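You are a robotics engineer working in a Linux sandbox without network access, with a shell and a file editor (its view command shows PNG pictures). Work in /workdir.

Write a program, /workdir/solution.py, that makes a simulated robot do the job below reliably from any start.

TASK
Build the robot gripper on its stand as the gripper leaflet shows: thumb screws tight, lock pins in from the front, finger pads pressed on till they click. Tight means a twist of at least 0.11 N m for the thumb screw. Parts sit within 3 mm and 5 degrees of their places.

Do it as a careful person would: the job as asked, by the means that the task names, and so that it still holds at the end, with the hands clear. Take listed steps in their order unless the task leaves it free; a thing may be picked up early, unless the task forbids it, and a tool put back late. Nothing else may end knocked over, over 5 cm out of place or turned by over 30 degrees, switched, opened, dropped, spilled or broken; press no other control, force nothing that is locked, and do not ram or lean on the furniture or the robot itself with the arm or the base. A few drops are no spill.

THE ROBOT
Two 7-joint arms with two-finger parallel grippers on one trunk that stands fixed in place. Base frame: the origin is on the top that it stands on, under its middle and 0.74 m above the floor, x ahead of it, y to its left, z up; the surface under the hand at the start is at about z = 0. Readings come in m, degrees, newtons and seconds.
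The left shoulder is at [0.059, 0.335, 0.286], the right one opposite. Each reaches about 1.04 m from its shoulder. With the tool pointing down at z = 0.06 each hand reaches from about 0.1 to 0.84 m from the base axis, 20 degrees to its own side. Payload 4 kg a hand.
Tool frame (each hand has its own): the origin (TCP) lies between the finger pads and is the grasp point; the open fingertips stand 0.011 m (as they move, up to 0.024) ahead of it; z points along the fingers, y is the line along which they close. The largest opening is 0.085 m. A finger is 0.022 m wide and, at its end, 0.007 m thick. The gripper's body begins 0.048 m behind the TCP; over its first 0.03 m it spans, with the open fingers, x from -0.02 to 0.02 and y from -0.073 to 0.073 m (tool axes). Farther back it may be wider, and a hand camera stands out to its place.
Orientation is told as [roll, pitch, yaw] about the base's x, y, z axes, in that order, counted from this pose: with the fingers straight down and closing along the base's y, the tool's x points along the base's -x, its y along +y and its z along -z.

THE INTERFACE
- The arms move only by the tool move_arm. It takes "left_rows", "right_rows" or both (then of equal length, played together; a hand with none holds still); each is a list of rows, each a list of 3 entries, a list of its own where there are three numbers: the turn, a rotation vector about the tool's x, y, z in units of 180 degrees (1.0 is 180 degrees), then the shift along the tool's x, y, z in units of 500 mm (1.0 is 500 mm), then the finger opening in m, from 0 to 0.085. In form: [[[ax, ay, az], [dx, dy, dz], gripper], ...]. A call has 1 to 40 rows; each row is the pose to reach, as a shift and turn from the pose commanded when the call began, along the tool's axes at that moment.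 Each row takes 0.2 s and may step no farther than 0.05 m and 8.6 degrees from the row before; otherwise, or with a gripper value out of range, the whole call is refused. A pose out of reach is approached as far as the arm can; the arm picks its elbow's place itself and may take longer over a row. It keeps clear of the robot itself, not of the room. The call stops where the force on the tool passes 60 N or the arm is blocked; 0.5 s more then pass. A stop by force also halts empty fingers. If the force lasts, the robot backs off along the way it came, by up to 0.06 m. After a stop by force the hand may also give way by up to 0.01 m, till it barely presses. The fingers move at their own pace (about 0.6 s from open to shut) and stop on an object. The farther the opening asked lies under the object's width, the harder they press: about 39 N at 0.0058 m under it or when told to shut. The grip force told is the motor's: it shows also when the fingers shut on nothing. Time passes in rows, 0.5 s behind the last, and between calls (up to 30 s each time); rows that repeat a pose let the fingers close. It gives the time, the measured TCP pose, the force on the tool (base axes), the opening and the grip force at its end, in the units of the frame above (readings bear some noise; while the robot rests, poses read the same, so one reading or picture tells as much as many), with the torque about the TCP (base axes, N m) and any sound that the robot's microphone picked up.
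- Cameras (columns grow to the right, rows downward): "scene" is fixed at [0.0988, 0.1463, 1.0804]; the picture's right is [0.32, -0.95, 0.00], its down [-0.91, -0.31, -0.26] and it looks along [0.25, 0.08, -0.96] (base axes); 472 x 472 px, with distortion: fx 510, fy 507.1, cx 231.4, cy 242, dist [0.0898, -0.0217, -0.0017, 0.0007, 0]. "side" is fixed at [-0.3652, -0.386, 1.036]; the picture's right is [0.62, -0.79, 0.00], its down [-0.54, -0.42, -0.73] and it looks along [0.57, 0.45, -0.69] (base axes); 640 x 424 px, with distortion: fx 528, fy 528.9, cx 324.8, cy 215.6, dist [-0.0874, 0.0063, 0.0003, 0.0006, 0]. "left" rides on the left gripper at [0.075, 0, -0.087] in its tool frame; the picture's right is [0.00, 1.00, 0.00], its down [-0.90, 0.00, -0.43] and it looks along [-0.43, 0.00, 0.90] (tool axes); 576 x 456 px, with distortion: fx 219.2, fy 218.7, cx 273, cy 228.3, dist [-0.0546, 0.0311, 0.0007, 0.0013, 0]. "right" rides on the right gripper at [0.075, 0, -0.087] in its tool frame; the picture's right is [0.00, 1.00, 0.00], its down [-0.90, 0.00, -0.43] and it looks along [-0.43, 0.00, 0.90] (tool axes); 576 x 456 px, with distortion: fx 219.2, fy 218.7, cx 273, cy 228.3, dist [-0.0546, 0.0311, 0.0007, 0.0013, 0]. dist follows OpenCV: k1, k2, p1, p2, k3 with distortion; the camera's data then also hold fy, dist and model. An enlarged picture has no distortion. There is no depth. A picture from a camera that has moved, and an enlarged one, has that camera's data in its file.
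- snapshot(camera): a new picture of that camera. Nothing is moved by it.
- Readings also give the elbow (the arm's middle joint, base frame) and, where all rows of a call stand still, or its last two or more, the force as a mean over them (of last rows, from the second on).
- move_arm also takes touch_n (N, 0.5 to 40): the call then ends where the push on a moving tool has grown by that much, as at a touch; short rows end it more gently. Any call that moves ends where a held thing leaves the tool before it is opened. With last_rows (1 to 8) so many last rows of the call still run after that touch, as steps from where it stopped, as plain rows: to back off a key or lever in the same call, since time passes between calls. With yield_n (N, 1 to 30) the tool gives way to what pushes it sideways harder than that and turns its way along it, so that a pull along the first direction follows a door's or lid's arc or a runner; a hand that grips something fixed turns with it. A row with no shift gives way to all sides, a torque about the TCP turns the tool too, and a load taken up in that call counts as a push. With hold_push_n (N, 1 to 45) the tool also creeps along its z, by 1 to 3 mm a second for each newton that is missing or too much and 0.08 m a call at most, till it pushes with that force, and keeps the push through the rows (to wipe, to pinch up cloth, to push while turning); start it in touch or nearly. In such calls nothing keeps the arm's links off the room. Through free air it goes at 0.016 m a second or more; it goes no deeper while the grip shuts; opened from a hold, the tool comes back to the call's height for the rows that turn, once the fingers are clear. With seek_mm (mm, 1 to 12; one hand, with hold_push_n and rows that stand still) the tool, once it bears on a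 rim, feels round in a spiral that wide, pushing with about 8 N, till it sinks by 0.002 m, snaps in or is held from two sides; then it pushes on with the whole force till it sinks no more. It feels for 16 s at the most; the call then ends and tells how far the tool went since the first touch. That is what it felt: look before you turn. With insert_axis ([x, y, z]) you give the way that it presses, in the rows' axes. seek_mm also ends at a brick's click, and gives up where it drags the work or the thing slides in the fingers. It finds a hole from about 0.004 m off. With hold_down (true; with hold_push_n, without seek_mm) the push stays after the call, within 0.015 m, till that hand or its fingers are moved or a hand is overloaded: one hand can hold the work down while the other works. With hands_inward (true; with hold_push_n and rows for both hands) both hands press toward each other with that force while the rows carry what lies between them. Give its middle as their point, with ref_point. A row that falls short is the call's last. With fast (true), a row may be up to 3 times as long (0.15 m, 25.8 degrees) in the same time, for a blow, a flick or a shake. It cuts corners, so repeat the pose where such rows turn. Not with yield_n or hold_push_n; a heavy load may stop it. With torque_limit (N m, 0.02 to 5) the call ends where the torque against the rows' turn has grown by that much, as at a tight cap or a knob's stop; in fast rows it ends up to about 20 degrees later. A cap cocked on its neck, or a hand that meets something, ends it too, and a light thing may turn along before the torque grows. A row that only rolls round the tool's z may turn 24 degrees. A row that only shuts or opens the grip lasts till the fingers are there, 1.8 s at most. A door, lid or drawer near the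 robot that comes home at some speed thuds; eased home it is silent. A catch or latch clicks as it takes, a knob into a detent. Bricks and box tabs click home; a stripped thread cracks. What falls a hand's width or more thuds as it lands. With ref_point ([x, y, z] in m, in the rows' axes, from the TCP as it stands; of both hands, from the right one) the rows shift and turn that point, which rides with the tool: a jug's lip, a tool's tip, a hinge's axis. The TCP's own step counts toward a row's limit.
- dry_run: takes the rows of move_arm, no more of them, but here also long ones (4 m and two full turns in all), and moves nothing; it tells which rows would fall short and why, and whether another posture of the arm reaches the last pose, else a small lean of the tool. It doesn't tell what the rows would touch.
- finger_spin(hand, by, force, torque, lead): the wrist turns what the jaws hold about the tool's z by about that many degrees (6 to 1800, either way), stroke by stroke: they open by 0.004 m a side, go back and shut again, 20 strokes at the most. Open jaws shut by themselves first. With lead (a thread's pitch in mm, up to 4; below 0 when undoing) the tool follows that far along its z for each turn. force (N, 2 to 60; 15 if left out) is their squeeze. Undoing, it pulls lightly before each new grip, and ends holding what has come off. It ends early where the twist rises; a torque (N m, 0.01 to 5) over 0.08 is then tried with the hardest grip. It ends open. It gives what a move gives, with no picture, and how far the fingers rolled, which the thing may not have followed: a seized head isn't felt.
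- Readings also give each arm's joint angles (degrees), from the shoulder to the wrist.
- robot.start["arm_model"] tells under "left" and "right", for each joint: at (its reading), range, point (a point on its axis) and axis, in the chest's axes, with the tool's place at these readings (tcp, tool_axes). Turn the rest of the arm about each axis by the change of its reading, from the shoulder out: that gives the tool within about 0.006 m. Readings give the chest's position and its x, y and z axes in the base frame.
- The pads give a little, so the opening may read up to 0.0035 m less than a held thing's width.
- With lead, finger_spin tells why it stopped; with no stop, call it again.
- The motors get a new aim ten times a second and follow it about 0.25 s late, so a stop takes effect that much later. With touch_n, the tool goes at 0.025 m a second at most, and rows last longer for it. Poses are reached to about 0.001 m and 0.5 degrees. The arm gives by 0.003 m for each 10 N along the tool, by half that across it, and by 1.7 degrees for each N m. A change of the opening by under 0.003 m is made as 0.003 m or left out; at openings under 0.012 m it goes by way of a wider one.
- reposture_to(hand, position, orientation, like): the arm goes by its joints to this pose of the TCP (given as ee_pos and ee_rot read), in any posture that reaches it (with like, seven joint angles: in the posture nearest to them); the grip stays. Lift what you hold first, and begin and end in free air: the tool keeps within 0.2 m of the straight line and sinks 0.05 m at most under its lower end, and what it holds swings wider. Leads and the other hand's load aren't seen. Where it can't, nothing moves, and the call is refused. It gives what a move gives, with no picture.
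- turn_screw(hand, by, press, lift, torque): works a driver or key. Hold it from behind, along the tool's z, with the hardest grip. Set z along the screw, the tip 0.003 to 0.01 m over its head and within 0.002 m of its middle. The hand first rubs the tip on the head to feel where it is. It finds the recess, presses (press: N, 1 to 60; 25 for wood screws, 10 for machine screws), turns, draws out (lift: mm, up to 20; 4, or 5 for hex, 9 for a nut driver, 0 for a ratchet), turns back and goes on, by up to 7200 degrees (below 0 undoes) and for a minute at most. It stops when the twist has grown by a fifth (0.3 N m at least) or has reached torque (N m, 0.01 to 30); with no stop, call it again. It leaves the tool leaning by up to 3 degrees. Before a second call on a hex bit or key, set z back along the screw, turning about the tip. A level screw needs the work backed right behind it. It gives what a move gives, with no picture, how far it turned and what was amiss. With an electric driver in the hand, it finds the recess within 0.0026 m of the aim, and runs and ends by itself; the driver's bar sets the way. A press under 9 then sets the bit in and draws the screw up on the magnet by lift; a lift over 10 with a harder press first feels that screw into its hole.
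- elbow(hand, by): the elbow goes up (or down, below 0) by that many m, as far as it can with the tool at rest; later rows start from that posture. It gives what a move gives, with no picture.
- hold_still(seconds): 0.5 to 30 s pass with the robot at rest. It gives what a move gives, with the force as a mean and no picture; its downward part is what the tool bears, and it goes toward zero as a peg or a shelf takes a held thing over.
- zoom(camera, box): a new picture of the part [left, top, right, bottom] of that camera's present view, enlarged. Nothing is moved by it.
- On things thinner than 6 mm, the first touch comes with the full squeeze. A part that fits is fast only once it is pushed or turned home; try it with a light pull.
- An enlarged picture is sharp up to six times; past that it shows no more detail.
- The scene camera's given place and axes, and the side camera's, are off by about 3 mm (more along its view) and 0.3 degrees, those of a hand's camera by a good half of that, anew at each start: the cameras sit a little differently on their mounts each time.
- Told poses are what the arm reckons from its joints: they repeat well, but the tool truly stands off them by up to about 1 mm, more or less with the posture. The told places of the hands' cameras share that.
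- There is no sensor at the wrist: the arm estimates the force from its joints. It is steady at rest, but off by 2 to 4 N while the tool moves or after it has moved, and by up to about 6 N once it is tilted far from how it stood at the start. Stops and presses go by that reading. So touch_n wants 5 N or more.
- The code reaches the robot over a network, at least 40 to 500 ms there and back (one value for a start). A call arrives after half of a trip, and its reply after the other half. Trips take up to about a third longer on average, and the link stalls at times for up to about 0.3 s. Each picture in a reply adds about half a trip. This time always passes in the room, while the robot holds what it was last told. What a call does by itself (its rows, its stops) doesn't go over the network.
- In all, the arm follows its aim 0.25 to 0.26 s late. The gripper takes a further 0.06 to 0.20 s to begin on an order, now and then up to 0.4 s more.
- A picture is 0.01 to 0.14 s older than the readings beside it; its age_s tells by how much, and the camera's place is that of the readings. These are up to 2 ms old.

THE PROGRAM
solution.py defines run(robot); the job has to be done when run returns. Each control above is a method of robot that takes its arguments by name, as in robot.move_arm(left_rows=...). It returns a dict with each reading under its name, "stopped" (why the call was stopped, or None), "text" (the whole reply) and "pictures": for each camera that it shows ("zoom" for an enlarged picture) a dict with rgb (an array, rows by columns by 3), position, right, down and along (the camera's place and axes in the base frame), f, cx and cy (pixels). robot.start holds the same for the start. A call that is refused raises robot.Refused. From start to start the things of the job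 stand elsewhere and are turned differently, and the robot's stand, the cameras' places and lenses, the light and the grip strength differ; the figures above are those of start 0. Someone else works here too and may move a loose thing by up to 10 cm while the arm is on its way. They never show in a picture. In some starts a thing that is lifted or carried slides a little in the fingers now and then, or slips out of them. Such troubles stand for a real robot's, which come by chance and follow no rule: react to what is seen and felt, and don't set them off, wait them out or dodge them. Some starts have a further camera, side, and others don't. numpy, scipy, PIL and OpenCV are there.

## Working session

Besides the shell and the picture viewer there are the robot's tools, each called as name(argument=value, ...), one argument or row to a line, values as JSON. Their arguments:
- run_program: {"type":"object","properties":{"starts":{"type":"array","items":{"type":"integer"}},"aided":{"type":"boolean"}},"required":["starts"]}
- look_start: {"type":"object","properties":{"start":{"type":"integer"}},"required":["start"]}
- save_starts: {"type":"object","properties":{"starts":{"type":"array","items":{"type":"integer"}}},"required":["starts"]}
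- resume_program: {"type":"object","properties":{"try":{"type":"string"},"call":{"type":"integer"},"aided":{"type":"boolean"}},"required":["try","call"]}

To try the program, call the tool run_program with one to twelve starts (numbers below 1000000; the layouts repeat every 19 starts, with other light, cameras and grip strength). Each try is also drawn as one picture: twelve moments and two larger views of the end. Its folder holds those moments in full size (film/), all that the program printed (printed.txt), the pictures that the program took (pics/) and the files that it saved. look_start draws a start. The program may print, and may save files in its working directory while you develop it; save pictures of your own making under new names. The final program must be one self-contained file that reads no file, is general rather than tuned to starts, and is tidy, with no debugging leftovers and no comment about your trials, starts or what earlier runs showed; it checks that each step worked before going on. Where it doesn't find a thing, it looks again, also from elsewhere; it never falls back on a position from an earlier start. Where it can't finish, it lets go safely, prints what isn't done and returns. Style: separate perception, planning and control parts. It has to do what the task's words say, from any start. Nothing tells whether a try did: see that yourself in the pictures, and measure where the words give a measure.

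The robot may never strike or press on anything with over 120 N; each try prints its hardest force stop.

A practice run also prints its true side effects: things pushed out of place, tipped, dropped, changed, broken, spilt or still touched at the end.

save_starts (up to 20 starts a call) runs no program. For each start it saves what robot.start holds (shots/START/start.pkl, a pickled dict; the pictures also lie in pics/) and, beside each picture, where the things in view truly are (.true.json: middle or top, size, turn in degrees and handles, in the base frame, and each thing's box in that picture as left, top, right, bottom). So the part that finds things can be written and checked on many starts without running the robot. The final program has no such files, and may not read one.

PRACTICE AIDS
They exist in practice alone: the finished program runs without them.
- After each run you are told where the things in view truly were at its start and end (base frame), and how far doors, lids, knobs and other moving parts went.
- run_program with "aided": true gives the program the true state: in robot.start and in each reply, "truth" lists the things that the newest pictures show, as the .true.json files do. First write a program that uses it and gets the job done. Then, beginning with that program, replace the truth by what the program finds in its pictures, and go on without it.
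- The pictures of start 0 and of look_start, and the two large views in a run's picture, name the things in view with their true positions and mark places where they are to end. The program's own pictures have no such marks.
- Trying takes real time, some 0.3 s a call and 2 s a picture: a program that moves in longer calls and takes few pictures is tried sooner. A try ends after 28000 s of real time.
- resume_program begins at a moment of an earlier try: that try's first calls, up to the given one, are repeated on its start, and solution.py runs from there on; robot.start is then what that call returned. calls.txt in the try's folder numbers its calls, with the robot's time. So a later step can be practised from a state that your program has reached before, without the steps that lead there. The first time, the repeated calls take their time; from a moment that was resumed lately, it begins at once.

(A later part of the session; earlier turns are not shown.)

run_program(
  starts=[0,1,2,3,4,5,6,7,8,9],
)

```text
start 0: the program ran to its end; ended at 86 s after 57 calls; force stops 0; side effects: none; picture: runs/007_start0/film.png
truly, at the start (base frame, m): jaw rack middle [0.533, 0.571, 0.018], turned 80.0 degrees; gripper finger middle [0.327, 0.562, 0.042], turned -77.0 degrees; lock pin middle [0.209, 0.519, 0.026], turned -77.0 degrees; jaw sensor middle [0.299, 0.375, 0.033], turned -77.0 degrees; jaw rack middle [0.29, 0.257, 0.019], turned 115.0 degrees; gripper finger middle [0.415, 0.092, 0.042], turned 45.0 degrees; lock pin middle [0.309, 0.07, 0.026], turned -91.0 degrees; jaw sensor middle [0.363, -0.092, 0.033], turned -91.0 degrees; jaw pinion middle [0.228, 0.676, 0.012], turned -72.0 degrees; gripper cover middle [0.428, -0.043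, 0.019], turned -91.0 degrees; wrist camera middle [0.223, -0.012, 0.01], turned 179.0 degrees; finger pad middle [0.232, 0.372, 0.019], turned -77.0 degrees; thumb screw middle [0.288, 0.426, 0.027], turned 103.0 degrees; finger pad middle [0.302, -0.098, 0.019], turned 65.0 degrees; thumb screw middle [0.364, -0.04, 0.027], turned 89.0 degrees; right parts board middle [0.36, -0.01, 0.018], turned -91.0 degrees
truly, at the end (base frame, m): jaw rack middle [0.533, 0.571, 0.018], turned 80.0 degrees; gripper finger middle [0.327, 0.562, 0.042], turned -77.0 degrees; lock pin middle [0.209, 0.519, 0.026], turned -77.0 degrees; jaw sensor middle [0.299, 0.375, 0.033], turned -77.0 degrees; jaw rack middle [0.29, 0.257, 0.019], turned 115.0 degrees; gripper finger middle [0.415, 0.092, 0.042], turned 45.0 degrees; lock pin middle [0.309, 0.07, 0.026], turned -91.0 degrees; jaw sensor middle [0.363, -0.092, 0.033], turned -91.0 degrees; jaw pinion middle [0.228, 0.676, 0.012], turned -72.0 degrees; gripper cover middle [0.428, -0.043, 0.019], turned -91.0 degrees; wrist camera middle [0.223, -0.012, 0.01], turned 179.0 degrees; finger pad middle [0.232, 0.372, 0.019], turned -77.0 degrees; thumb screw middle [0.288, 0.426, 0.027], turned 103.0 degrees; finger pad middle [0.302, -0.098, 0.019], turned 65.0 degrees; thumb screw middle [0.364, -0.04, 0.027], turned 89.0 degrees; right parts board middle [0.36, -0.01, 0.018], turned -91.0 degrees
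left [-1.2777 -0.4159 -0.5578]
right [ 0.4195 -1.5809 -0.6035]
housing [0.3567 0.2605 0.0699] -89.96446447451885 0.8719554315047671 2.520742717

start 1: the program ran to its end; ended at 61 s after 57 calls; force stops 0; side effects: none; picture: runs/007_start1/film.png
truly, at the start (base frame, m): jaw rack middle [0.147, 0.577, 0.018], turned -97.0 degrees; gripper finger middle [0.36, 0.689, 0.042], turned -90.0 degrees; lock pin middle [0.236, 0.674, 0.026], turned -90.0 degrees; jaw sensor middle [0.292, 0.513, 0.033], turned -90.0 degrees; jaw rack middle [0.2, 0.332, 0.018], turned 111.0 degrees; gripper finger middle [0.288, 0.209, 0.042], turned -111.0 degrees; lock pin middle [0.156, 0.196, 0.026], turned -93.0 degrees; jaw sensor middle [0.202, 0.032, 0.033], turned -93.0 degrees; jaw pinion middle [0.493, 0.63, 0.012], turned 163.0 degrees; gripper cover middle [0.269, 0.078, 0.019], turned -93.0 degrees; wrist camera middle [0.18, 0.39, 0.01], turned 34.0 degrees; finger pad middle [0.226, 0.525, 0.019], turned -90.0 degrees; thumb screw middle [0.292, 0.565, 0.027], turned 90.0 degrees; finger pad middle [0.137, 0.048, 0.019], turned -93.0 degrees; thumb screw middle [0.205, 0.084, 0.027], turned 87.0 degrees; left parts board middle [0.288, 0.595, 0.018], turned -90.0 degrees
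truly, at the end (base frame, m): jaw rack middle [0.147, 0.577, 0.018], turned -97.0 degrees; gripper finger middle [0.36, 0.689, 0.042], turned -90.0 degrees; lock pin middle [0.236, 0.674, 0.026], turned -90.0 degrees; jaw sensor middle [0.292, 0.513, 0.033], turned -90.0 degrees; jaw rack middle [0.2, 0.332, 0.018], turned 111.0 degrees; gripper finger middle [0.288, 0.209, 0.042], turned -111.0 degrees; lock pin middle [0.156, 0.196, 0.026], turned -93.0 degrees; jaw sensor middle [0.202, 0.032, 0.033], turned -93.0 degrees; jaw pinion middle [0.493, 0.63, 0.012], turned 163.0 degrees; gripper cover middle [0.269, 0.078, 0.019], turned -93.0 degrees; wrist camera middle [0.18, 0.39, 0.01], turned 34.0 degrees; finger pad middle [0.226, 0.525, 0.019], turned -90.0 degrees; thumb screw middle [0.292, 0.565, 0.027], turned 90.0 degrees; finger pad middle [0.137, 0.048, 0.019], turned -93.0 degrees; thumb screw middle [0.205, 0.084, 0.027], turned 87.0 degrees; gripper leaflet middle [0.564, 0.279, 0.133], turned -88.0 degrees
left [-0.5116  0.3765  0.1691]
right [ 1.6125  0.0213 -1.2512]
housing [0.308  0.3594 0.0684] -90.10560713730288 0.8938225351010551 2.9879644069999998

start 2: the program ran to its end; ended at 68 s after 56 calls; force stops 0; side effects: none; picture: runs/007_start2/film.png
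truly, at the start (base frame, m): jaw rack middle [0.173, 0.222, 0.018], turned -130.0 degrees; gripper finger middle [0.439, 0.426, 0.042], turned -94.0 degrees; lock pin middle [0.315, 0.419, 0.026], turned -94.0 degrees; jaw sensor middle [0.359, 0.255, 0.033], turned -94.0 degrees; jaw rack middle [0.448, 0.156, 0.018], turned -158.0 degrees; gripper finger middle [0.456, -0.094, 0.042], turned 89.0 degrees; lock pin middle [0.318, -0.08, 0.026], turned -96.0 degrees; jaw sensor middle [0.356, -0.246, 0.033], turned -96.0 degrees; jaw pinion middle [0.241, 0.094, 0.012], turned -60.0 degrees; gripper cover middle [0.425, -0.204, 0.019], turned -96.0 degrees; wrist camera middle [0.099, 0.101, 0.01], turned -147.0 degrees; finger pad middle [0.298, 0.282, 0.019], turned 131.0 degrees; thumb screw middle [0.363, 0.306, 0.027], turned 86.0 degrees; finger pad middle [0.292, -0.227, 0.019], turned -96.0 degrees; thumb screw middle [0.362, -0.195, 0.027], turned 84.0 degrees; gripper leaflet middle [0.638, 0.065, 0.133], turned -93.0 degrees
truly, at the end (base frame, m): jaw rack middle [0.173, 0.222, 0.018], turned -130.0 degrees; gripper finger middle [0.439, 0.426, 0.042], turned -94.0 degrees; lock pin middle [0.315, 0.419, 0.026], turned -94.0 degrees; jaw sensor middle [0.359, 0.255, 0.033], turned -94.0 degrees; jaw rack middle [0.448, 0.156, 0.018], turned -158.0 degrees; gripper finger middle [0.456, -0.094, 0.042], turned 89.0 degrees; lock pin middle [0.318, -0.08, 0.026], turned -96.0 degrees; jaw sensor middle [0.356, -0.246, 0.033], turned -96.0 degrees; jaw pinion middle [0.241, 0.094, 0.012], turned -60.0 degrees; gripper cover middle [0.425, -0.204, 0.019], turned -96.0 degrees; wrist camera middle [0.099, 0.101, 0.01], turned -147.0 degrees; finger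 pad middle [0.298, 0.282, 0.019], turned 131.0 degrees; thumb screw middle [0.363, 0.306, 0.027], turned 86.0 degrees; finger pad middle [0.292, -0.227, 0.019], turned -96.0 degrees; thumb screw middle [0.362, -0.195, 0.027], turned 84.0 degrees; right parts board middle [0.361, -0.164, 0.018], turned -96.0 degrees
left [ 3.6659 -0.5602 -1.7574]
right [2.2976 2.2889 0.0566]
housing [0.3585 0.0599 0.0691] -90.0816407516023 0.8658726402057126 2.5043955230000003

start 3: the program ran to its end; ended at 53 s after 56 calls; force stops 0; side effects: none; picture: runs/007_start3/film.png
truly, at the start (base frame, m): jaw rack middle [0.078, 0.204, 0.018], turned 153.0 degrees; gripper finger middle [0.44, 0.337, 0.042], turned -57.0 degrees; lock pin middle [0.308, 0.347, 0.026], turned -86.0 degrees; jaw sensor middle [0.374, 0.19, 0.033], turned -86.0 degrees; jaw rack middle [0.253, 0.075, 0.018], turned -152.0 degrees; gripper finger middle [0.425, -0.044, 0.042], turned -81.0 degrees; lock pin middle [0.305, -0.078, 0.026], turned -81.0 degrees; jaw sensor middle [0.386, -0.229, 0.033], turned -81.0 degrees; jaw pinion middle [0.569, 0.441, 0.012], turned -174.0 degrees; gripper cover middle [0.441, -0.169, 0.019], turned -81.0 degrees; wrist camera middle [0.472, 0.128, 0.01], turned -175.0 degrees; finger pad middle [0.308, 0.198, 0.019], turned -86.0 degrees; thumb screw middle [0.371, 0.242, 0.027], turned 94.0 degrees; finger pad middle [0.319, -0.227, 0.019], turned -81.0 degrees; thumb screw middle [0.377, -0.177, 0.027], turned 99.0 degrees; right parts board middle [0.369, -0.148, 0.018], turned -81.0 degrees
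truly, at the end (base frame, m): jaw rack middle [0.078, 0.204, 0.018], turned 153.0 degrees; gripper finger middle [0.44, 0.337, 0.042], turned -57.0 degrees; lock pin middle [0.308, 0.347, 0.026], turned -86.0 degrees; jaw sensor middle [0.374, 0.19, 0.033], turned -86.0 degrees; jaw rack middle [0.253, 0.075, 0.018], turned -152.0 degrees; gripper finger middle [0.425, -0.044, 0.042], turned -81.0 degrees; lock pin middle [0.305, -0.078, 0.026], turned -81.0 degrees; jaw sensor middle [0.386, -0.229, 0.033], turned -81.0 degrees; jaw pinion middle [0.569, 0.441, 0.012], turned -174.0 degrees; gripper cover middle [0.441, -0.169, 0.019], turned -81.0 degrees; wrist camera middle [0.472, 0.128, 0.01], turned -175.0 degrees; finger pad middle [0.308, 0.198, 0.019], turned -86.0 degrees; thumb screw middle [0.371, 0.242, 0.027], turned 94.0 degrees; finger pad middle [0.319, -0.227, 0.019], turned -81.0 degrees; thumb screw middle [0.377, -0.177, 0.027], turned 99.0 degrees; right parts board middle [0.369, -0.148, 0.018], turned -81.0 degrees
left [ 0.8674 -0.3793 -0.6437]
right [ 2.3826 -0.2124 -3.0311]
housing [0.3576 0.06   0.0691] -90.06165671801507 0.8670077889270781 2.453065097

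start 4: the program ran to its end; ended at 74 s after 57 calls; force stops 0; side effects: none; picture: runs/007_start4/film.png
truly, at the start (base frame, m): jaw rack middle [0.05, 0.551, 0.018], turned -120.0 degrees; gripper finger middle [0.36, 0.639, 0.042], turned -90.0 degrees; lock pin middle [0.236, 0.624, 0.026], turned -90.0 degrees; jaw sensor middle [0.292, 0.463, 0.033], turned -90.0 degrees; jaw rack middle [0.254, -0.106, 0.018], turned 130.0 degrees; gripper finger middle [0.353, 0.208, 0.042], turned -27.0 degrees; lock pin middle [0.249, 0.169, 0.026], turned -85.0 degrees; jaw sensor middle [0.318, 0.013, 0.033], turned -85.0 degrees; jaw pinion middle [0.499, 0.545, 0.012], turned 63.0 degrees; gripper cover middle [0.378, 0.068, 0.019], turned -85.0 degrees; wrist camera middle [0.361, 0.383, 0.016], turned -135.0 degrees; finger pad middle [0.226, 0.475, 0.019], turned -90.0 degrees; thumb screw middle [0.241, 0.597, 0.018], turned 147.0 degrees; finger pad middle [0.265, 0.035, 0.019], turned -127.0 degrees; thumb screw middle [0.314, 0.065, 0.027], turned 95.0 degrees; right parts board middle [0.307, 0.094, 0.018], turned -85.0 degrees
truly, at the end (base frame, m): jaw rack middle [0.05, 0.551, 0.018], turned -120.0 degrees; gripper finger middle [0.36, 0.639, 0.042], turned -90.0 degrees; lock pin middle [0.236, 0.624, 0.026], turned -90.0 degrees; jaw sensor middle [0.292, 0.463, 0.033], turned -90.0 degrees; jaw rack middle [0.254, -0.106, 0.018], turned 130.0 degrees; gripper finger middle [0.353, 0.208, 0.042], turned -27.0 degrees; lock pin middle [0.249, 0.169, 0.026], turned -85.0 degrees; jaw sensor middle [0.318, 0.013, 0.033], turned -85.0 degrees; jaw pinion middle [0.499, 0.545, 0.012], turned 63.0 degrees; gripper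 cover middle [0.378, 0.068, 0.019], turned -85.0 degrees; wrist camera middle [0.361, 0.383, 0.016], turned -135.0 degrees; finger pad middle [0.226, 0.475, 0.019], turned -90.0 degrees; thumb screw middle [0.241, 0.597, 0.018], turned 147.0 degrees; finger pad middle [0.265, 0.035, 0.019], turned -127.0 degrees; thumb screw middle [0.314, 0.065, 0.027], turned 95.0 degrees; right parts board middle [0.307, 0.094, 0.018], turned -85.0 degrees
left [1.8308 0.8309 0.2579]
right [0.2248 1.3911 0.7308]
housing [0.3076 0.3093 0.0688] -89.93799835594811 0.8923677722315598 3.0470961819999998

start 5: the program ran to its end; ended at 83 s after 56 calls; force stops 0; side effects: none; picture: runs/007_start5/film.png
truly, at the start (base frame, m): jaw rack middle [0.076, 0.181, 0.018], turned -177.0 degrees; gripper finger middle [0.343, 0.363, 0.042], turned -84.0 degrees; lock pin middle [0.221, 0.335, 0.026], turned -84.0 degrees; jaw sensor middle [0.292, 0.181, 0.033], turned -84.0 degrees; jaw rack middle [0.098, 0.004, 0.018], turned 134.0 degrees; gripper finger middle [0.324, -0.145, 0.042], turned 174.0 degrees; lock pin middle [0.209, -0.211, 0.026], turned -60.0 degrees; jaw sensor middle [0.339, -0.321, 0.033], turned -60.0 degrees; jaw pinion middle [0.463, 0.356, 0.012], turned -150.0 degrees; gripper cover middle [0.369, -0.246, 0.019], turned -60.0 degrees; wrist camera middle [0.375, 0.071, 0.01], turned -52.0 degrees; finger pad middle [0.216, 0.206, 0.019], turned -113.0 degrees; thumb screw middle [0.287, 0.232, 0.027], turned 96.0 degrees; finger pad middle [0.269, -0.311, 0.019], turned -134.0 degrees; thumb screw middle [0.303, -0.232, 0.018], turned 31.0 degrees; left parts board middle [0.281, 0.262, 0.018], turned -84.0 degrees
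truly, at the end (base frame, m): jaw rack middle [0.076, 0.181, 0.018], turned -177.0 degrees; gripper finger middle [0.343, 0.363, 0.042], turned -84.0 degrees; lock pin middle [0.221, 0.335, 0.026], turned -84.0 degrees; jaw sensor middle [0.292, 0.181, 0.033], turned -84.0 degrees; jaw rack middle [0.098, 0.004, 0.018], turned 134.0 degrees; gripper finger middle [0.324, -0.145, 0.042], turned 174.0 degrees; lock pin middle [0.209, -0.211, 0.026], turned -60.0 degrees; jaw sensor middle [0.339, -0.321, 0.033], turned -60.0 degrees; jaw pinion middle [0.463, 0.356, 0.012], turned -150.0 degrees; gripper cover middle [0.369, -0.246, 0.019], turned -60.0 degrees; wrist camera middle [0.375, 0.071, 0.01], turned -52.0 degrees; finger pad middle [0.216, 0.206, 0.019], turned -113.0 degrees; thumb screw middle [0.287, 0.232, 0.027], turned 96.0 degrees; finger pad middle [0.269, -0.311, 0.019], turned -134.0 degrees; thumb screw middle [0.303, -0.232, 0.018], turned 31.0 degrees; right parts board middle [0.294, -0.253, 0.018], turned -60.0 degrees
left [-0.9645  2.385   0.8758]
right [-2.2042  1.822   1.2154]
housing [0.3077 0.0095 0.0692] -90.05452711016382 0.8182955904346083 3.5180504100000003

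start 6: the program ran to its end; ended at 90 s after 59 calls; force stops 0; side effects: none; picture: runs/007_start6/film.png
truly, at the start (base frame, m): jaw rack middle [0.568, 0.288, 0.018], turned 39.0 degrees; gripper finger middle [0.383, 0.297, 0.042], turned -62.0 degrees; lock pin middle [0.248, 0.281, 0.026], turned -78.0 degrees; jaw sensor middle [0.336, 0.135, 0.033], turned -78.0 degrees; jaw rack middle [0.183, -0.098, 0.018], turned 166.0 degrees; gripper finger middle [0.341, -0.189, 0.042], turned -97.0 degrees; lock pin middle [0.217, -0.189, 0.026], turned -97.0 degrees; jaw sensor middle [0.252, -0.356, 0.033], turned -97.0 degrees; jaw pinion middle [0.275, 0.031, 0.012], turned -60.0 degrees; gripper cover middle [0.322, -0.314, 0.019], turned -97.0 degrees; wrist camera middle [0.148, -0.246, 0.016], turned -139.0 degrees; finger pad middle [0.275, 0.119, 0.019], turned 113.0 degrees; thumb screw middle [0.325, 0.186, 0.027], turned 102.0 degrees; finger pad middle [0.211, -0.32, 0.019], turned 155.0 degrees; thumb screw middle [0.259, -0.304, 0.027], turned 83.0 degrees; gripper leaflet middle [0.614, -0.013, 0.133], turned -74.0 degrees
truly, at the end (base frame, m): jaw rack middle [0.568, 0.288, 0.018], turned 39.0 degrees; gripper finger middle [0.383, 0.297, 0.042], turned -62.0 degrees; lock pin middle [0.248, 0.281, 0.026], turned -78.0 degrees; jaw sensor middle [0.336, 0.135, 0.033], turned -78.0 degrees; jaw rack middle [0.183, -0.098, 0.018], turned 166.0 degrees; gripper finger middle [0.341, -0.189, 0.042], turned -97.0 degrees; lock pin middle [0.217, -0.189, 0.026], turned -97.0 degrees; jaw sensor middle [0.252, -0.356, 0.033], turned -97.0 degrees; jaw pinion middle [0.275, 0.031, 0.012], turned -60.0 degrees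; gripper cover middle [0.322, -0.314, 0.019], turned -97.0 degrees; wrist camera middle [0.148, -0.246, 0.016], turned -139.0 degrees; finger pad middle [0.275, 0.119, 0.019], turned 113.0 degrees; thumb screw middle [0.325, 0.186, 0.027], turned 102.0 degrees; finger pad middle [0.211, -0.32, 0.019], turned 155.0 degrees; thumb screw middle [0.259, -0.304, 0.027], turned 83.0 degrees; yellow plug middle [0.325, -0.576, 0.007], turned -86.0 degrees
left [ 1.4372 -0.4996 -2.4856]
right [-1.1719 -0.0938  1.931 ]
housing [ 0.357  -0.0393  0.068 ] -89.88345652664154 0.857848403909068 2.288192849

start 7: the program ran to its end; ended at 89 s after 56 calls; force stops 0; side effects: none; picture: runs/007_start7/film.png
truly, at the start (base frame, m): jaw rack middle [0.155, 0.074, 0.018], turned 156.0 degrees; gripper finger middle [0.44, 0.381, 0.042], turned -91.0 degrees; lock pin middle [0.316, 0.368, 0.026], turned -91.0 degrees; jaw sensor middle [0.368, 0.206, 0.033], turned -91.0 degrees; jaw rack middle [0.24, 0.086, 0.018], turned -112.0 degrees; gripper finger middle [0.429, -0.092, 0.042], turned 152.0 degrees; lock pin middle [0.298, -0.129, 0.026], turned -84.0 degrees; jaw sensor middle [0.371, -0.283, 0.033], turned -84.0 degrees; jaw pinion middle [0.448, 0.199, 0.02], turned 84.0 degrees; gripper cover middle [0.43, -0.227, 0.019], turned -84.0 degrees; wrist camera middle [0.482, 0.003, 0.01], turned 120.0 degrees; finger pad middle [0.306, 0.243, 0.019], turned 45.0 degrees; thumb screw middle [0.369, 0.258, 0.027], turned 89.0 degrees; finger pad middle [0.304, -0.278, 0.019], turned -84.0 degrees; thumb screw middle [0.366, -0.231, 0.027], turned 96.0 degrees; left parts board middle [0.366, 0.288, 0.018], turned -91.0 degrees
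truly, at the end (base frame, m): jaw rack middle [0.155, 0.074, 0.018], turned 156.0 degrees; gripper finger middle [0.44, 0.381, 0.042], turned -91.0 degrees; lock pin middle [0.316, 0.368, 0.026], turned -91.0 degrees; jaw sensor middle [0.368, 0.206, 0.033], turned -91.0 degrees; jaw rack middle [0.24, 0.086, 0.018], turned -112.0 degrees; gripper finger middle [0.429, -0.092, 0.042], turned 152.0 degrees; lock pin middle [0.298, -0.129, 0.026], turned -84.0 degrees; jaw sensor middle [0.371, -0.283, 0.033], turned -84.0 degrees; jaw pinion middle [0.448, 0.199, 0.02], turned 84.0 degrees; gripper cover middle [0.43, -0.227, 0.019], turned -84.0 degrees; wrist camera middle [0.482, 0.003, 0.01], turned 120.0 degrees; finger pad middle [0.306, 0.243, 0.019], turned 45.0 degrees; thumb screw middle [0.369, 0.258, 0.027], turned 89.0 degrees; finger pad middle [0.304, -0.278, 0.019], turned -84.0 degrees; thumb screw middle [0.366, -0.231, 0.027], turned 96.0 degrees; right parts board middle [0.359, -0.202, 0.018], turned -84.0 degrees
left [-0.5638  0.6945 -1.2599]
right [ 0.7593 -0.4425 -4.5793]
housing [0.3592 0.0612 0.0689] -90.05514290764641 0.787849897663781 2.7461555110000004

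start 8: the program ran to its end; ended at 78 s after 57 calls; force stops 0; side effects: none; picture: runs/007_start8/film.png
truly, at the start (base frame, m): jaw rack middle [0.139, 0.2, 0.018], turned 163.0 degrees; gripper finger middle [0.399, 0.391, 0.042], turned -31.0 degrees; lock pin middle [0.294, 0.363, 0.026], turned -88.0 degrees; jaw sensor middle [0.357, 0.204, 0.033], turned -88.0 degrees; jaw rack middle [0.165, -0.213, 0.018], turned -138.0 degrees; gripper finger middle [0.448, -0.114, 0.042], turned -99.0 degrees; lock pin middle [0.324, -0.109, 0.026], turned -99.0 degrees; jaw sensor middle [0.353, -0.277, 0.033], turned -99.0 degrees; jaw pinion middle [0.195, 0.276, 0.012], turned -104.0 degrees; gripper cover middle [0.424, -0.238, 0.019], turned -99.0 degrees; wrist camera middle [0.264, -0.332, 0.01], turned 107.0 degrees; finger pad middle [0.29, 0.214, 0.019], turned -88.0 degrees; thumb screw middle [0.293, 0.255, 0.026], turned -14.0 degrees; finger pad middle [0.289, -0.255, 0.019], turned -99.0 degrees; thumb screw middle [0.361, -0.226, 0.027], turned 81.0 degrees; left parts board middle [0.349, 0.286, 0.018], turned -88.0 degrees
truly, at the end (base frame, m): jaw rack middle [0.139, 0.2, 0.018], turned 163.0 degrees; gripper finger middle [0.399, 0.391, 0.042], turned -31.0 degrees; lock pin middle [0.294, 0.363, 0.026], turned -88.0 degrees; jaw sensor middle [0.357, 0.204, 0.033], turned -88.0 degrees; jaw rack middle [0.165, -0.213, 0.018], turned -138.0 degrees; gripper finger middle [0.448, -0.114, 0.042], turned -99.0 degrees; lock pin middle [0.324, -0.109, 0.026], turned -99.0 degrees; jaw sensor middle [0.353, -0.277, 0.033], turned -99.0 degrees; jaw pinion middle [0.195, 0.276, 0.012], turned -104.0 degrees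; gripper cover middle [0.424, -0.238, 0.019], turned -99.0 degrees; wrist camera middle [0.264, -0.332, 0.01], turned 107.0 degrees; finger pad middle [0.29, 0.214, 0.019], turned -88.0 degrees; thumb screw middle [0.293, 0.255, 0.026], turned -14.0 degrees; finger pad middle [0.289, -0.255, 0.019], turned -99.0 degrees; thumb screw middle [0.361, -0.226, 0.027], turned 81.0 degrees; right parts board middle [0.362, -0.196, 0.018], turned -99.0 degrees
left [-3.4638  1.2836  1.7318]
right [-0.6542  0.4897  1.1337]
housing [0.3574 0.0601 0.0695] -89.85205423129635 0.8430433267869881 3.2969665499999996

start 9: the program ran to its end; ended at 85 s after 56 calls; force stops 0; side effects: none; picture: runs/007_start9/film.png
truly, at the start (base frame, m): jaw rack middle [0.422, 0.002, 0.018], turned -122.0 degrees; gripper finger middle [0.293, 0.185, 0.042], turned -95.0 degrees; lock pin middle [0.168, 0.18, 0.026], turned -95.0 degrees; jaw sensor middle [0.21, 0.015, 0.033], turned -95.0 degrees; jaw rack middle [0.211, -0.138, 0.018], turned -74.0 degrees; gripper finger middle [0.349, -0.277, 0.042], turned 155.0 degrees; lock pin middle [0.209, -0.302, 0.026], turned -86.0 degrees; jaw sensor middle [0.275, -0.459, 0.033], turned -86.0 degrees; jaw pinion middle [0.163, -0.01, 0.02], turned -11.0 degrees; gripper cover middle [0.336, -0.405, 0.019], turned -86.0 degrees; wrist camera middle [0.508, -0.17, 0.01], turned 95.0 degrees; finger pad middle [0.149, 0.045, 0.019], turned 6.0 degrees; thumb screw middle [0.214, 0.067, 0.027], turned 85.0 degrees; finger pad middle [0.209, -0.452, 0.019], turned -86.0 degrees; thumb screw middle [0.272, -0.407, 0.027], turned 94.0 degrees; gripper leaflet middle [0.644, -0.075, 0.133], turned -85.0 degrees
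truly, at the end (base frame, m): jaw rack middle [0.422, 0.002, 0.018], turned -122.0 degrees; gripper finger middle [0.293, 0.185, 0.042], turned -95.0 degrees; lock pin middle [0.168, 0.18, 0.026], turned -95.0 degrees; jaw sensor middle [0.21, 0.015, 0.033], turned -95.0 degrees; jaw rack middle [0.211, -0.138, 0.018], turned -74.0 degrees; gripper finger middle [0.349, -0.277, 0.042], turned 155.0 degrees; lock pin middle [0.209, -0.302, 0.026], turned -86.0 degrees; jaw sensor middle [0.275, -0.459, 0.033], turned -86.0 degrees; jaw pinion middle [0.163, -0.01, 0.02], turned -11.0 degrees; gripper cover middle [0.336, -0.405, 0.019], turned -86.0 degrees; wrist camera middle [0.508, -0.17, 0.01], turned 95.0 degrees; finger pad middle [0.149, 0.045, 0.019], turned 6.0 degrees; thumb screw middle [0.214, 0.067, 0.027], turned 85.0 degrees; finger pad middle [0.209, -0.452, 0.019], turned -86.0 degrees; thumb screw middle [0.272, -0.407, 0.027], turned 94.0 degrees; yellow plug middle [0.326, -0.676, 0.007], turned -86.0 degrees
left [-0.3389  1.0679 -0.0491]
right [ 0.5664  0.5923 -0.2342]
housing [ 0.3575 -0.1402  0.0686] -90.06635558522473 0.8860627795745805 1.9218242679999997
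```

run_program(
  starts=[10,11,12,13,14,15,16,17,18],
)

```text
start 10: the program ran to its end; ended at 57 s after 56 calls; force stops 0; side effects: none; picture: runs/008_start10/film.png
truly, at the start (base frame, m): jaw rack middle [0.346, 0.494, 0.018], turned 132.0 degrees; gripper finger middle [0.402, 0.365, 0.042], turned 29.0 degrees; lock pin middle [0.286, 0.374, 0.026], turned -90.0 degrees; jaw sensor middle [0.342, 0.213, 0.033], turned -90.0 degrees; jaw rack middle [0.281, 0.141, 0.018], turned 174.0 degrees; gripper finger middle [0.268, 0.014, 0.042], turned -68.0 degrees; lock pin middle [0.159, -0.048, 0.026], turned -68.0 degrees; jaw sensor middle [0.272, -0.175, 0.033], turned -68.0 degrees; jaw pinion middle [0.23, 0.276, 0.017], turned 131.0 degrees; gripper cover middle [0.312, -0.105, 0.019], turned -68.0 degrees; wrist camera middle [0.262, 0.069, 0.01], turned 0.0 degrees; finger pad middle [0.289, 0.209, 0.019], turned 88.0 degrees; thumb screw middle [0.342, 0.265, 0.027], turned 90.0 degrees; finger pad middle [0.207, -0.189, 0.019], turned -68.0 degrees; thumb screw middle [0.253, -0.127, 0.027], turned 112.0 degrees; gripper leaflet middle [0.594, -0.064, 0.133], turned -93.0 degrees
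truly, at the end (base frame, m): jaw rack middle [0.346, 0.494, 0.018], turned 132.0 degrees; gripper finger middle [0.402, 0.365, 0.042], turned 29.0 degrees; lock pin middle [0.286, 0.374, 0.026], turned -90.0 degrees; jaw sensor middle [0.342, 0.213, 0.033], turned -90.0 degrees; jaw rack middle [0.281, 0.141, 0.018], turned 174.0 degrees; gripper finger middle [0.268, 0.014, 0.042], turned -68.0 degrees; lock pin middle [0.159, -0.048, 0.026], turned -68.0 degrees; jaw sensor middle [0.272, -0.175, 0.033], turned -68.0 degrees; jaw pinion middle [0.23, 0.276, 0.017], turned 131.0 degrees; gripper cover middle [0.312, -0.105, 0.019], turned -68.0 degrees; wrist camera middle [0.262, 0.069, 0.01], turned 0.0 degrees; finger pad middle [0.289, 0.209, 0.019], turned 88.0 degrees; thumb screw middle [0.342, 0.265, 0.027], turned 90.0 degrees; finger pad middle [0.207, -0.189, 0.019], turned -68.0 degrees; thumb screw middle [0.253, -0.127, 0.027], turned 112.0 degrees; gripper leaflet middle [0.594, -0.064, 0.133], turned -93.0 degrees
left [-0.1898  0.0061  1.2572]
right [-1.5621  0.0773 -2.0922]
housing [0.3569 0.0596 0.0701] -90.01081482540087 0.8762454923175991 2.931189871

start 11: the program ran to its end; ended at 71 s after 57 calls; force stops 0; side effects: none; picture: runs/008_start11/film.png
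truly, at the start (base frame, m): jaw rack middle [0.271, 0.126, 0.024], turned 96.0 degrees; gripper finger middle [0.39, 0.346, 0.042], turned -67.0 degrees; lock pin middle [0.276, 0.342, 0.026], turned -89.0 degrees; jaw sensor middle [0.335, 0.182, 0.033], turned -89.0 degrees; jaw rack middle [0.156, 0.024, 0.018], turned 29.0 degrees; gripper finger middle [0.446, -0.129, 0.042], turned -95.0 degrees; lock pin middle [0.321, -0.133, 0.026], turned -95.0 degrees; jaw sensor middle [0.362, -0.298, 0.033], turned -95.0 degrees; jaw pinion middle [0.473, 0.28, 0.012], turned 91.0 degrees; gripper cover middle [0.43, -0.255, 0.019], turned -95.0 degrees; wrist camera middle [0.271, -0.02, 0.01], turned 88.0 degrees; finger pad middle [0.269, 0.192, 0.019], turned -89.0 degrees; thumb screw middle [0.334, 0.234, 0.027], turned 91.0 degrees; finger pad middle [0.297, -0.28, 0.019], turned -95.0 degrees; thumb screw middle [0.366, -0.247, 0.027], turned 85.0 degrees; gripper leaflet middle [0.626, 0.096, 0.133], turned -89.0 degrees
truly, at the end (base frame, m): jaw rack middle [0.271, 0.126, 0.024], turned 96.0 degrees; gripper finger middle [0.39, 0.346, 0.042], turned -67.0 degrees; lock pin middle [0.276, 0.342, 0.026], turned -89.0 degrees; jaw sensor middle [0.335, 0.182, 0.033], turned -89.0 degrees; jaw rack middle [0.156, 0.024, 0.018], turned 29.0 degrees; gripper finger middle [0.446, -0.129, 0.042], turned -95.0 degrees; lock pin middle [0.321, -0.133, 0.026], turned -95.0 degrees; jaw sensor middle [0.362, -0.298, 0.033], turned -95.0 degrees; jaw pinion middle [0.473, 0.28, 0.012], turned 91.0 degrees; gripper cover middle [0.43, -0.255, 0.019], turned -95.0 degrees; wrist camera middle [0.271, -0.02, 0.01], turned 88.0 degrees; finger pad middle [0.269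, 0.192, 0.019], turned -89.0 degrees; thumb screw middle [0.334, 0.234, 0.027], turned 91.0 degrees; finger pad middle [0.297, -0.28, 0.019], turned -95.0 degrees; thumb screw middle [0.366, -0.247, 0.027], turned 85.0 degrees; right parts board middle [0.365, -0.216, 0.018], turned -95.0 degrees
left [-0.196  -1.4673 -0.8966]
right [-0.777  -1.0056  3.2056]
housing [0.3568 0.0596 0.0702] -90.032239122689 0.8719592324775047 3.1081277810000003

start 12: the program ran to its end; ended at 59 s after 57 calls; force stops 0; side effects: none; picture: runs/008_start12/film.png
truly, at the start (base frame, m): jaw rack middle [0.284, 0.43, 0.023], turned 95.0 degrees; gripper finger middle [0.379, 0.615, 0.042], turned -118.0 degrees; lock pin middle [0.262, 0.66, 0.026], turned -118.0 degrees; jaw sensor middle [0.235, 0.492, 0.033], turned -118.0 degrees; jaw rack middle [0.394, -0.084, 0.018], turned 129.0 degrees; gripper finger middle [0.367, 0.191, 0.042], turned -16.0 degrees; lock pin middle [0.259, 0.196, 0.026], turned -101.0 degrees; jaw sensor middle [0.283, 0.027, 0.033], turned -101.0 degrees; jaw pinion middle [0.199, 0.289, 0.012], turned -6.0 degrees; gripper cover middle [0.356, 0.064, 0.019], turned -101.0 degrees; wrist camera middle [0.479, 0.061, 0.01], turned -55.0 degrees; finger pad middle [0.163, 0.53, 0.019], turned -30.0 degrees; thumb screw middle [0.26, 0.538, 0.027], turned 62.0 degrees; finger pad middle [0.221, 0.052, 0.019], turned -101.0 degrees; thumb screw middle [0.293, 0.078, 0.027], turned 79.0 degrees; left parts board middle [0.27, 0.566, 0.018], turned -118.0 degrees
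truly, at the end (base frame, m): jaw rack middle [0.284, 0.43, 0.023], turned 95.0 degrees; gripper finger middle [0.379, 0.615, 0.042], turned -118.0 degrees; lock pin middle [0.262, 0.66, 0.026], turned -118.0 degrees; jaw sensor middle [0.235, 0.492, 0.033], turned -118.0 degrees; jaw rack middle [0.394, -0.084, 0.018], turned 129.0 degrees; gripper finger middle [0.367, 0.191, 0.042], turned -16.0 degrees; lock pin middle [0.259, 0.196, 0.026], turned -101.0 degrees; jaw sensor middle [0.283, 0.027, 0.033], turned -101.0 degrees; jaw pinion middle [0.199, 0.289, 0.012], turned -6.0 degrees; gripper cover middle [0.356, 0.064, 0.019], turned -101.0 degrees; wrist camera middle [0.479, 0.061, 0.01], turned -55.0 degrees; finger pad middle [0.163, 0.53, 0.019], turned -30.0 degrees; thumb screw middle [0.26, 0.538, 0.027], turned 62.0 degrees; finger pad middle [0.221, 0.052, 0.019], turned -101.0 degrees; thumb screw middle [0.293, 0.078, 0.027], turned 79.0 degrees; right parts board middle [0.295, 0.108, 0.018], turned -101.0 degrees
left [0.8655 2.0457 2.3665]
right [ 0.6288  0.1107 -3.8047]
housing [0.3563 0.3089 0.0702] -90.09541539993113 0.8895535645428327 3.073437934

start 13: the program ran to its end; ended at 58 s after 56 calls; force stops 0; side effects: none; picture: runs/008_start13/film.png
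truly, at the start (base frame, m): jaw rack middle [0.374, 0.624, 0.018], turned 92.0 degrees; gripper finger middle [0.427, 0.482, 0.042], turned -126.0 degrees; lock pin middle [0.32, 0.506, 0.026], turned -93.0 degrees; jaw sensor middle [0.367, 0.342, 0.033], turned -93.0 degrees; jaw rack middle [0.439, 0.214, 0.022], turned -153.0 degrees; gripper finger middle [0.246, 0.062, 0.042], turned 21.0 degrees; lock pin middle [0.174, -0.003, 0.026], turned -57.0 degrees; jaw sensor middle [0.308, -0.108, 0.033], turned -57.0 degrees; jaw pinion middle [0.186, 0.275, 0.012], turned 14.0 degrees; gripper cover middle [0.335, -0.031, 0.019], turned -57.0 degrees; wrist camera middle [0.213, 0.123, 0.01], turned 30.0 degrees; finger pad middle [0.302, 0.358, 0.019], turned -93.0 degrees; thumb screw middle [0.37, 0.394, 0.027], turned 87.0 degrees; finger pad middle [0.246, -0.134, 0.019], turned -57.0 degrees; thumb screw middle [0.28, -0.064, 0.027], turned 123.0 degrees; right parts board middle [0.26, -0.041, 0.018], turned -57.0 degrees
truly, at the end (base frame, m): jaw rack middle [0.374, 0.624, 0.018], turned 92.0 degrees; gripper finger middle [0.427, 0.482, 0.042], turned -126.0 degrees; lock pin middle [0.32, 0.506, 0.026], turned -93.0 degrees; jaw sensor middle [0.367, 0.342, 0.033], turned -93.0 degrees; jaw rack middle [0.439, 0.214, 0.022], turned -153.0 degrees; gripper finger middle [0.246, 0.062, 0.042], turned 21.0 degrees; lock pin middle [0.174, -0.003, 0.026], turned -57.0 degrees; jaw sensor middle [0.308, -0.108, 0.033], turned -57.0 degrees; jaw pinion middle [0.186, 0.275, 0.012], turned 14.0 degrees; gripper cover middle [0.335, -0.031, 0.019], turned -57.0 degrees; wrist camera middle [0.213, 0.123, 0.01], turned 30.0 degrees; finger pad middle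 [0.302, 0.358, 0.019], turned -93.0 degrees; thumb screw middle [0.37, 0.394, 0.027], turned 87.0 degrees; finger pad middle [0.246, -0.134, 0.019], turned -57.0 degrees; thumb screw middle [0.28, -0.064, 0.027], turned 123.0 degrees; yellow plug middle [0.325, -0.326, 0.007], turned -86.0 degrees
left [-1.464  -0.6261  0.2158]
right [ 1.1165  1.3351 -1.3165]
housing [0.3586 0.2105 0.0697] -90.03535621140043 0.8857126865529765 2.733110671

start 14: the program ran to its end; ended at 65 s after 56 calls; force stops 0; side effects: none; picture: runs/008_start14/film.png
truly, at the start (base frame, m): jaw rack middle [0.56, 0.109, 0.018], turned 65.0 degrees; gripper finger middle [0.27, 0.207, 0.042], turned -81.0 degrees; lock pin middle [0.15, 0.172, 0.026], turned -81.0 degrees; jaw sensor middle [0.231, 0.022, 0.033], turned -81.0 degrees; jaw rack middle [0.153, -0.165, 0.018], turned -92.0 degrees; gripper finger middle [0.425, -0.303, 0.042], turned 1.0 degrees; lock pin middle [0.282, -0.315, 0.026], turned -93.0 degrees; jaw sensor middle [0.33, -0.479, 0.033], turned -93.0 degrees; jaw pinion middle [0.252, -0.105, 0.012], turned -151.0 degrees; gripper cover middle [0.396, -0.432, 0.019], turned -93.0 degrees; wrist camera middle [0.255, -0.173, 0.01], turned -121.0 degrees; finger pad middle [0.165, 0.042, 0.019], turned -166.0 degrees; thumb screw middle [0.223, 0.073, 0.027], turned 99.0 degrees; finger pad middle [0.265, -0.464, 0.019], turned -93.0 degrees; thumb screw middle [0.333, -0.427, 0.027], turned 87.0 degrees; gripper leaflet middle [0.615, -0.21, 0.133], turned -82.0 degrees
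truly, at the end (base frame, m): jaw rack middle [0.56, 0.109, 0.018], turned 65.0 degrees; gripper finger middle [0.27, 0.207, 0.042], turned -81.0 degrees; lock pin middle [0.15, 0.172, 0.026], turned -81.0 degrees; jaw sensor middle [0.231, 0.022, 0.033], turned -81.0 degrees; jaw rack middle [0.153, -0.165, 0.018], turned -92.0 degrees; gripper finger middle [0.425, -0.303, 0.042], turned 1.0 degrees; lock pin middle [0.282, -0.315, 0.026], turned -93.0 degrees; jaw sensor middle [0.33, -0.479, 0.033], turned -93.0 degrees; jaw pinion middle [0.252, -0.105, 0.012], turned -151.0 degrees; gripper cover middle [0.396, -0.432, 0.019], turned -93.0 degrees; wrist camera middle [0.255, -0.173, 0.01], turned -121.0 degrees; finger pad middle [0.165, 0.042, 0.019], turned -166.0 degrees; thumb screw middle [0.223, 0.073, 0.027], turned 99.0 degrees; finger pad middle [0.265, -0.464, 0.019], turned -93.0 degrees; thumb screw middle [0.333, -0.427, 0.027], turned 87.0 degrees; gripper leaflet middle [0.615, -0.21, 0.133], turned -82.0 degrees
left [-0.5426  2.9678 -1.3732]
right [1.0854 0.5259 0.5496]
housing [ 0.3573 -0.1407  0.0687] -90.08375048977817 0.8189432468949328 2.8607836079999993

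start 15: the program ran to its end; ended at 70 s after 57 calls; force stops 0; side effects: none; picture: runs/008_start15/film.png
truly, at the start (base frame, m): jaw rack middle [0.064, 0.219, 0.018], turned -56.0 degrees; gripper finger middle [0.329, 0.346, 0.042], turned -129.0 degrees; lock pin middle [0.205, 0.347, 0.026], turned -85.0 degrees; jaw sensor middle [0.274, 0.191, 0.033], turned -85.0 degrees; jaw rack middle [0.119, -0.007, 0.018], turned -171.0 degrees; gripper finger middle [0.359, -0.113, 0.042], turned -93.0 degrees; lock pin middle [0.234, -0.122, 0.026], turned -93.0 degrees; jaw sensor middle [0.281, -0.286, 0.033], turned -93.0 degrees; jaw pinion middle [0.315, 0.222, 0.02], turned -116.0 degrees; gripper cover middle [0.348, -0.239, 0.019], turned -93.0 degrees; wrist camera middle [0.147, -0.208, 0.01], turned 145.0 degrees; finger pad middle [0.203, 0.209, 0.019], turned 42.0 degrees; thumb screw middle [0.27, 0.243, 0.027], turned 95.0 degrees; finger pad middle [0.216, -0.27, 0.019], turned -93.0 degrees; thumb screw middle [0.284, -0.234, 0.027], turned 87.0 degrees; gripper leaflet middle [0.521, 0.096, 0.133], turned -94.0 degrees
truly, at the end (base frame, m): jaw rack middle [0.064, 0.219, 0.018], turned -56.0 degrees; gripper finger middle [0.329, 0.346, 0.042], turned -129.0 degrees; lock pin middle [0.205, 0.347, 0.026], turned -85.0 degrees; jaw sensor middle [0.274, 0.191, 0.033], turned -85.0 degrees; jaw rack middle [0.119, -0.007, 0.018], turned -171.0 degrees; gripper finger middle [0.359, -0.113, 0.042], turned -93.0 degrees; lock pin middle [0.234, -0.122, 0.026], turned -93.0 degrees; jaw sensor middle [0.281, -0.286, 0.033], turned -93.0 degrees; jaw pinion middle [0.315, 0.222, 0.02], turned -116.0 degrees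; gripper cover middle [0.348, -0.239, 0.019], turned -93.0 degrees; wrist camera middle [0.147, -0.208, 0.01], turned 145.0 degrees; finger pad middle [0.203, 0.209, 0.019], turned 42.0 degrees; thumb screw middle [0.27, 0.243, 0.027], turned 95.0 degrees; finger pad middle [0.216, -0.27, 0.019], turned -93.0 degrees; thumb screw middle [0.284, -0.234, 0.027], turned 87.0 degrees; right parts board middle [0.282, -0.204, 0.018], turned -93.0 degrees
left [-0.1638  0.3598 -1.2935]
right [ 1.4424  1.147  -3.4196]
housing [0.2582 0.0598 0.0673] -89.99359059670587 0.7763108903004502 2.113655295

start 16: the program ran to its end; ended at 70 s after 57 calls; force stops 0; side effects: none; picture: runs/008_start16/film.png
truly, at the start (base frame, m): jaw rack middle [0.322, 0.12, 0.026], turned -87.0 degrees; gripper finger middle [0.277, 0.202, 0.042], turned -77.0 degrees; lock pin middle [0.16, 0.159, 0.026], turned -77.0 degrees; jaw sensor middle [0.251, 0.015, 0.033], turned -77.0 degrees; jaw rack middle [0.511, -0.38, 0.018], turned -104.0 degrees; gripper finger middle [0.42, -0.271, 0.042], turned -89.0 degrees; lock pin middle [0.296, -0.288, 0.026], turned -89.0 degrees; jaw sensor middle [0.353, -0.448, 0.033], turned -89.0 degrees; jaw pinion middle [0.265, -0.099, 0.012], turned 116.0 degrees; gripper cover middle [0.417, -0.398, 0.019], turned -89.0 degrees; wrist camera middle [0.17, -0.17, 0.01], turned -127.0 degrees; finger pad middle [0.184, 0.012, 0.019], turned -77.0 degrees; thumb screw middle [0.239, 0.066, 0.027], turned 103.0 degrees; finger pad middle [0.287, -0.437, 0.019], turned -89.0 degrees; thumb screw middle [0.334, -0.393, 0.026], turned 152.0 degrees; gripper leaflet middle [0.618, -0.037, 0.133], turned -80.0 degrees
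truly, at the end (base frame, m): jaw rack middle [0.322, 0.12, 0.026], turned -87.0 degrees; gripper finger middle [0.277, 0.202, 0.042], turned -77.0 degrees; lock pin middle [0.16, 0.159, 0.026], turned -77.0 degrees; jaw sensor middle [0.251, 0.015, 0.033], turned -77.0 degrees; jaw rack middle [0.511, -0.38, 0.018], turned -104.0 degrees; gripper finger middle [0.42, -0.271, 0.042], turned -89.0 degrees; lock pin middle [0.296, -0.288, 0.026], turned -89.0 degrees; jaw sensor middle [0.353, -0.448, 0.033], turned -89.0 degrees; jaw pinion middle [0.265, -0.099, 0.012], turned 116.0 degrees; gripper cover middle [0.417, -0.398, 0.019], turned -89.0 degrees; wrist camera middle [0.17, -0.17, 0.01], turned -127.0 degrees; finger pad middle [0.184, 0.012, 0.019], turned -77.0 degrees; thumb screw middle [0.239, 0.066, 0.027], turned 103.0 degrees; finger pad middle [0.287, -0.437, 0.019], turned -89.0 degrees; thumb screw middle [0.334, -0.393, 0.026], turned 152.0 degrees; right parts board middle [0.349, -0.366, 0.018], turned -89.0 degrees
left [-1.1364 -0.0125  1.891 ]
right [-2.8443  0.6977  1.4127]
housing [ 0.3577 -0.14    0.0685] -90.09145818908031 0.8682763922983 2.262770154

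start 17: the program ran to its end; ended at 57 s after 50 calls; force stops 0; side effects: none; picture: runs/008_start17/film.png
truly, at the start (base frame, m): jaw rack middle [0.46, 0.596, 0.026], turned -125.0 degrees; gripper finger middle [0.452, 0.669, 0.042], turned 161.0 degrees; lock pin middle [0.338, 0.699, 0.026], turned -98.0 degrees; jaw sensor middle [0.371, 0.531, 0.033], turned -98.0 degrees; jaw rack middle [0.14, 0.419, 0.018], turned -108.0 degrees; gripper finger middle [0.438, 0.217, 0.042], turned -97.0 degrees; lock pin middle [0.313, 0.217, 0.026], turned -97.0 degrees; jaw sensor middle [0.348, 0.05, 0.033], turned -97.0 degrees; jaw pinion middle [0.282, 0.718, 0.016], turned 105.0 degrees; gripper cover middle [0.418, 0.092, 0.019], turned -97.0 degrees; wrist camera middle [0.17, 0.118, 0.01], turned 8.0 degrees; finger pad middle [0.307, 0.553, 0.019], turned -98.0 degrees; thumb screw middle [0.396, 0.563, 0.026], turned -163.0 degrees; finger pad middle [0.287, 0.081, 0.019], turned 70.0 degrees; thumb screw middle [0.355, 0.102, 0.027], turned 83.0 degrees; right parts board middle [0.354, 0.132, 0.018], turned -97.0 degrees
truly, at the end (base frame, m): jaw rack middle [0.46, 0.596, 0.026], turned -125.0 degrees; gripper finger middle [0.452, 0.669, 0.042], turned 161.0 degrees; lock pin middle [0.338, 0.699, 0.026], turned -98.0 degrees; jaw sensor middle [0.371, 0.531, 0.033], turned -98.0 degrees; jaw rack middle [0.14, 0.419, 0.018], turned -108.0 degrees; gripper finger middle [0.438, 0.217, 0.042], turned -97.0 degrees; lock pin middle [0.313, 0.217, 0.026], turned -97.0 degrees; jaw sensor middle [0.348, 0.05, 0.033], turned -97.0 degrees; jaw pinion middle [0.282, 0.718, 0.016], turned 105.0 degrees; gripper cover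 middle [0.418, 0.092, 0.019], turned -97.0 degrees; wrist camera middle [0.17, 0.118, 0.01], turned 8.0 degrees; finger pad middle [0.307, 0.553, 0.019], turned -98.0 degrees; thumb screw middle [0.396, 0.563, 0.026], turned -163.0 degrees; finger pad middle [0.287, 0.081, 0.019], turned 70.0 degrees; thumb screw middle [0.355, 0.102, 0.027], turned 83.0 degrees; gripper leaflet middle [0.631, 0.299, 0.133], turned -84.0 degrees
left [ 2.1517 -1.1895 -1.0077]
right [-0.1767  1.1725 -0.6024]
housing [0.3574 0.4106 0.0704] -90.0855068332245 0.8849929209171383 2.377353089
no station 0

start 18: the program ran to its end; ended at 89 s after 59 calls; force stops 0; side effects: none; picture: runs/008_start18/film.png
truly, at the start (base frame, m): jaw rack middle [0.182, 0.365, 0.018], turned 70.0 degrees; gripper finger middle [0.325, 0.206, 0.042], turned -107.0 degrees; lock pin middle [0.222, 0.254, 0.026], turned -100.0 degrees; jaw sensor middle [0.249, 0.086, 0.033], turned -100.0 degrees; jaw rack middle [0.097, 0.078, 0.018], turned 106.0 degrees; gripper finger middle [0.365, -0.152, 0.042], turned -93.0 degrees; lock pin middle [0.241, -0.16, 0.026], turned -93.0 degrees; jaw sensor middle [0.288, -0.324, 0.033], turned -93.0 degrees; jaw pinion middle [0.346, 0.348, 0.012], turned 77.0 degrees; gripper cover middle [0.355, -0.278, 0.019], turned -93.0 degrees; wrist camera middle [0.191, -0.44, 0.01], turned -87.0 degrees; finger pad middle [0.186, 0.109, 0.019], turned -100.0 degrees; thumb screw middle [0.258, 0.137, 0.027], turned 80.0 degrees; finger pad middle [0.223, -0.309, 0.019], turned -93.0 degrees; thumb screw middle [0.291, -0.272, 0.027], turned 87.0 degrees; gripper leaflet middle [0.53, -0.115, 0.133], turned -96.0 degrees
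truly, at the end (base frame, m): jaw rack middle [0.182, 0.365, 0.018], turned 70.0 degrees; gripper finger middle [0.325, 0.206, 0.042], turned -107.0 degrees; lock pin middle [0.222, 0.254, 0.026], turned -100.0 degrees; jaw sensor middle [0.249, 0.086, 0.033], turned -100.0 degrees; jaw rack middle [0.097, 0.078, 0.018], turned 106.0 degrees; gripper finger middle [0.365, -0.152, 0.042], turned -93.0 degrees; lock pin middle [0.241, -0.16, 0.026], turned -93.0 degrees; jaw sensor middle [0.288, -0.324, 0.033], turned -93.0 degrees; jaw pinion middle [0.346, 0.348, 0.012], turned 77.0 degrees; gripper cover middle [0.355, -0.278, 0.019], turned -93.0 degrees; wrist camera middle [0.191, -0.44, 0.01], turned -87.0 degrees; finger pad middle [0.186, 0.109, 0.019], turned -100.0 degrees; thumb screw middle [0.258, 0.137, 0.027], turned 80.0 degrees; finger pad middle [0.223, -0.309, 0.019], turned -93.0 degrees; thumb screw middle [0.291, -0.272, 0.027], turned 87.0 degrees; gripper leaflet middle [0.53, -0.115, 0.133], turned -96.0 degrees
left [ 0.6088  2.0125 -0.1644]
right [-2.4233 -0.3235  2.5483]
housing [ 0.2569 -0.0403  0.0686] -90.11674160373514 0.6927987599053635 2.704587631
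```

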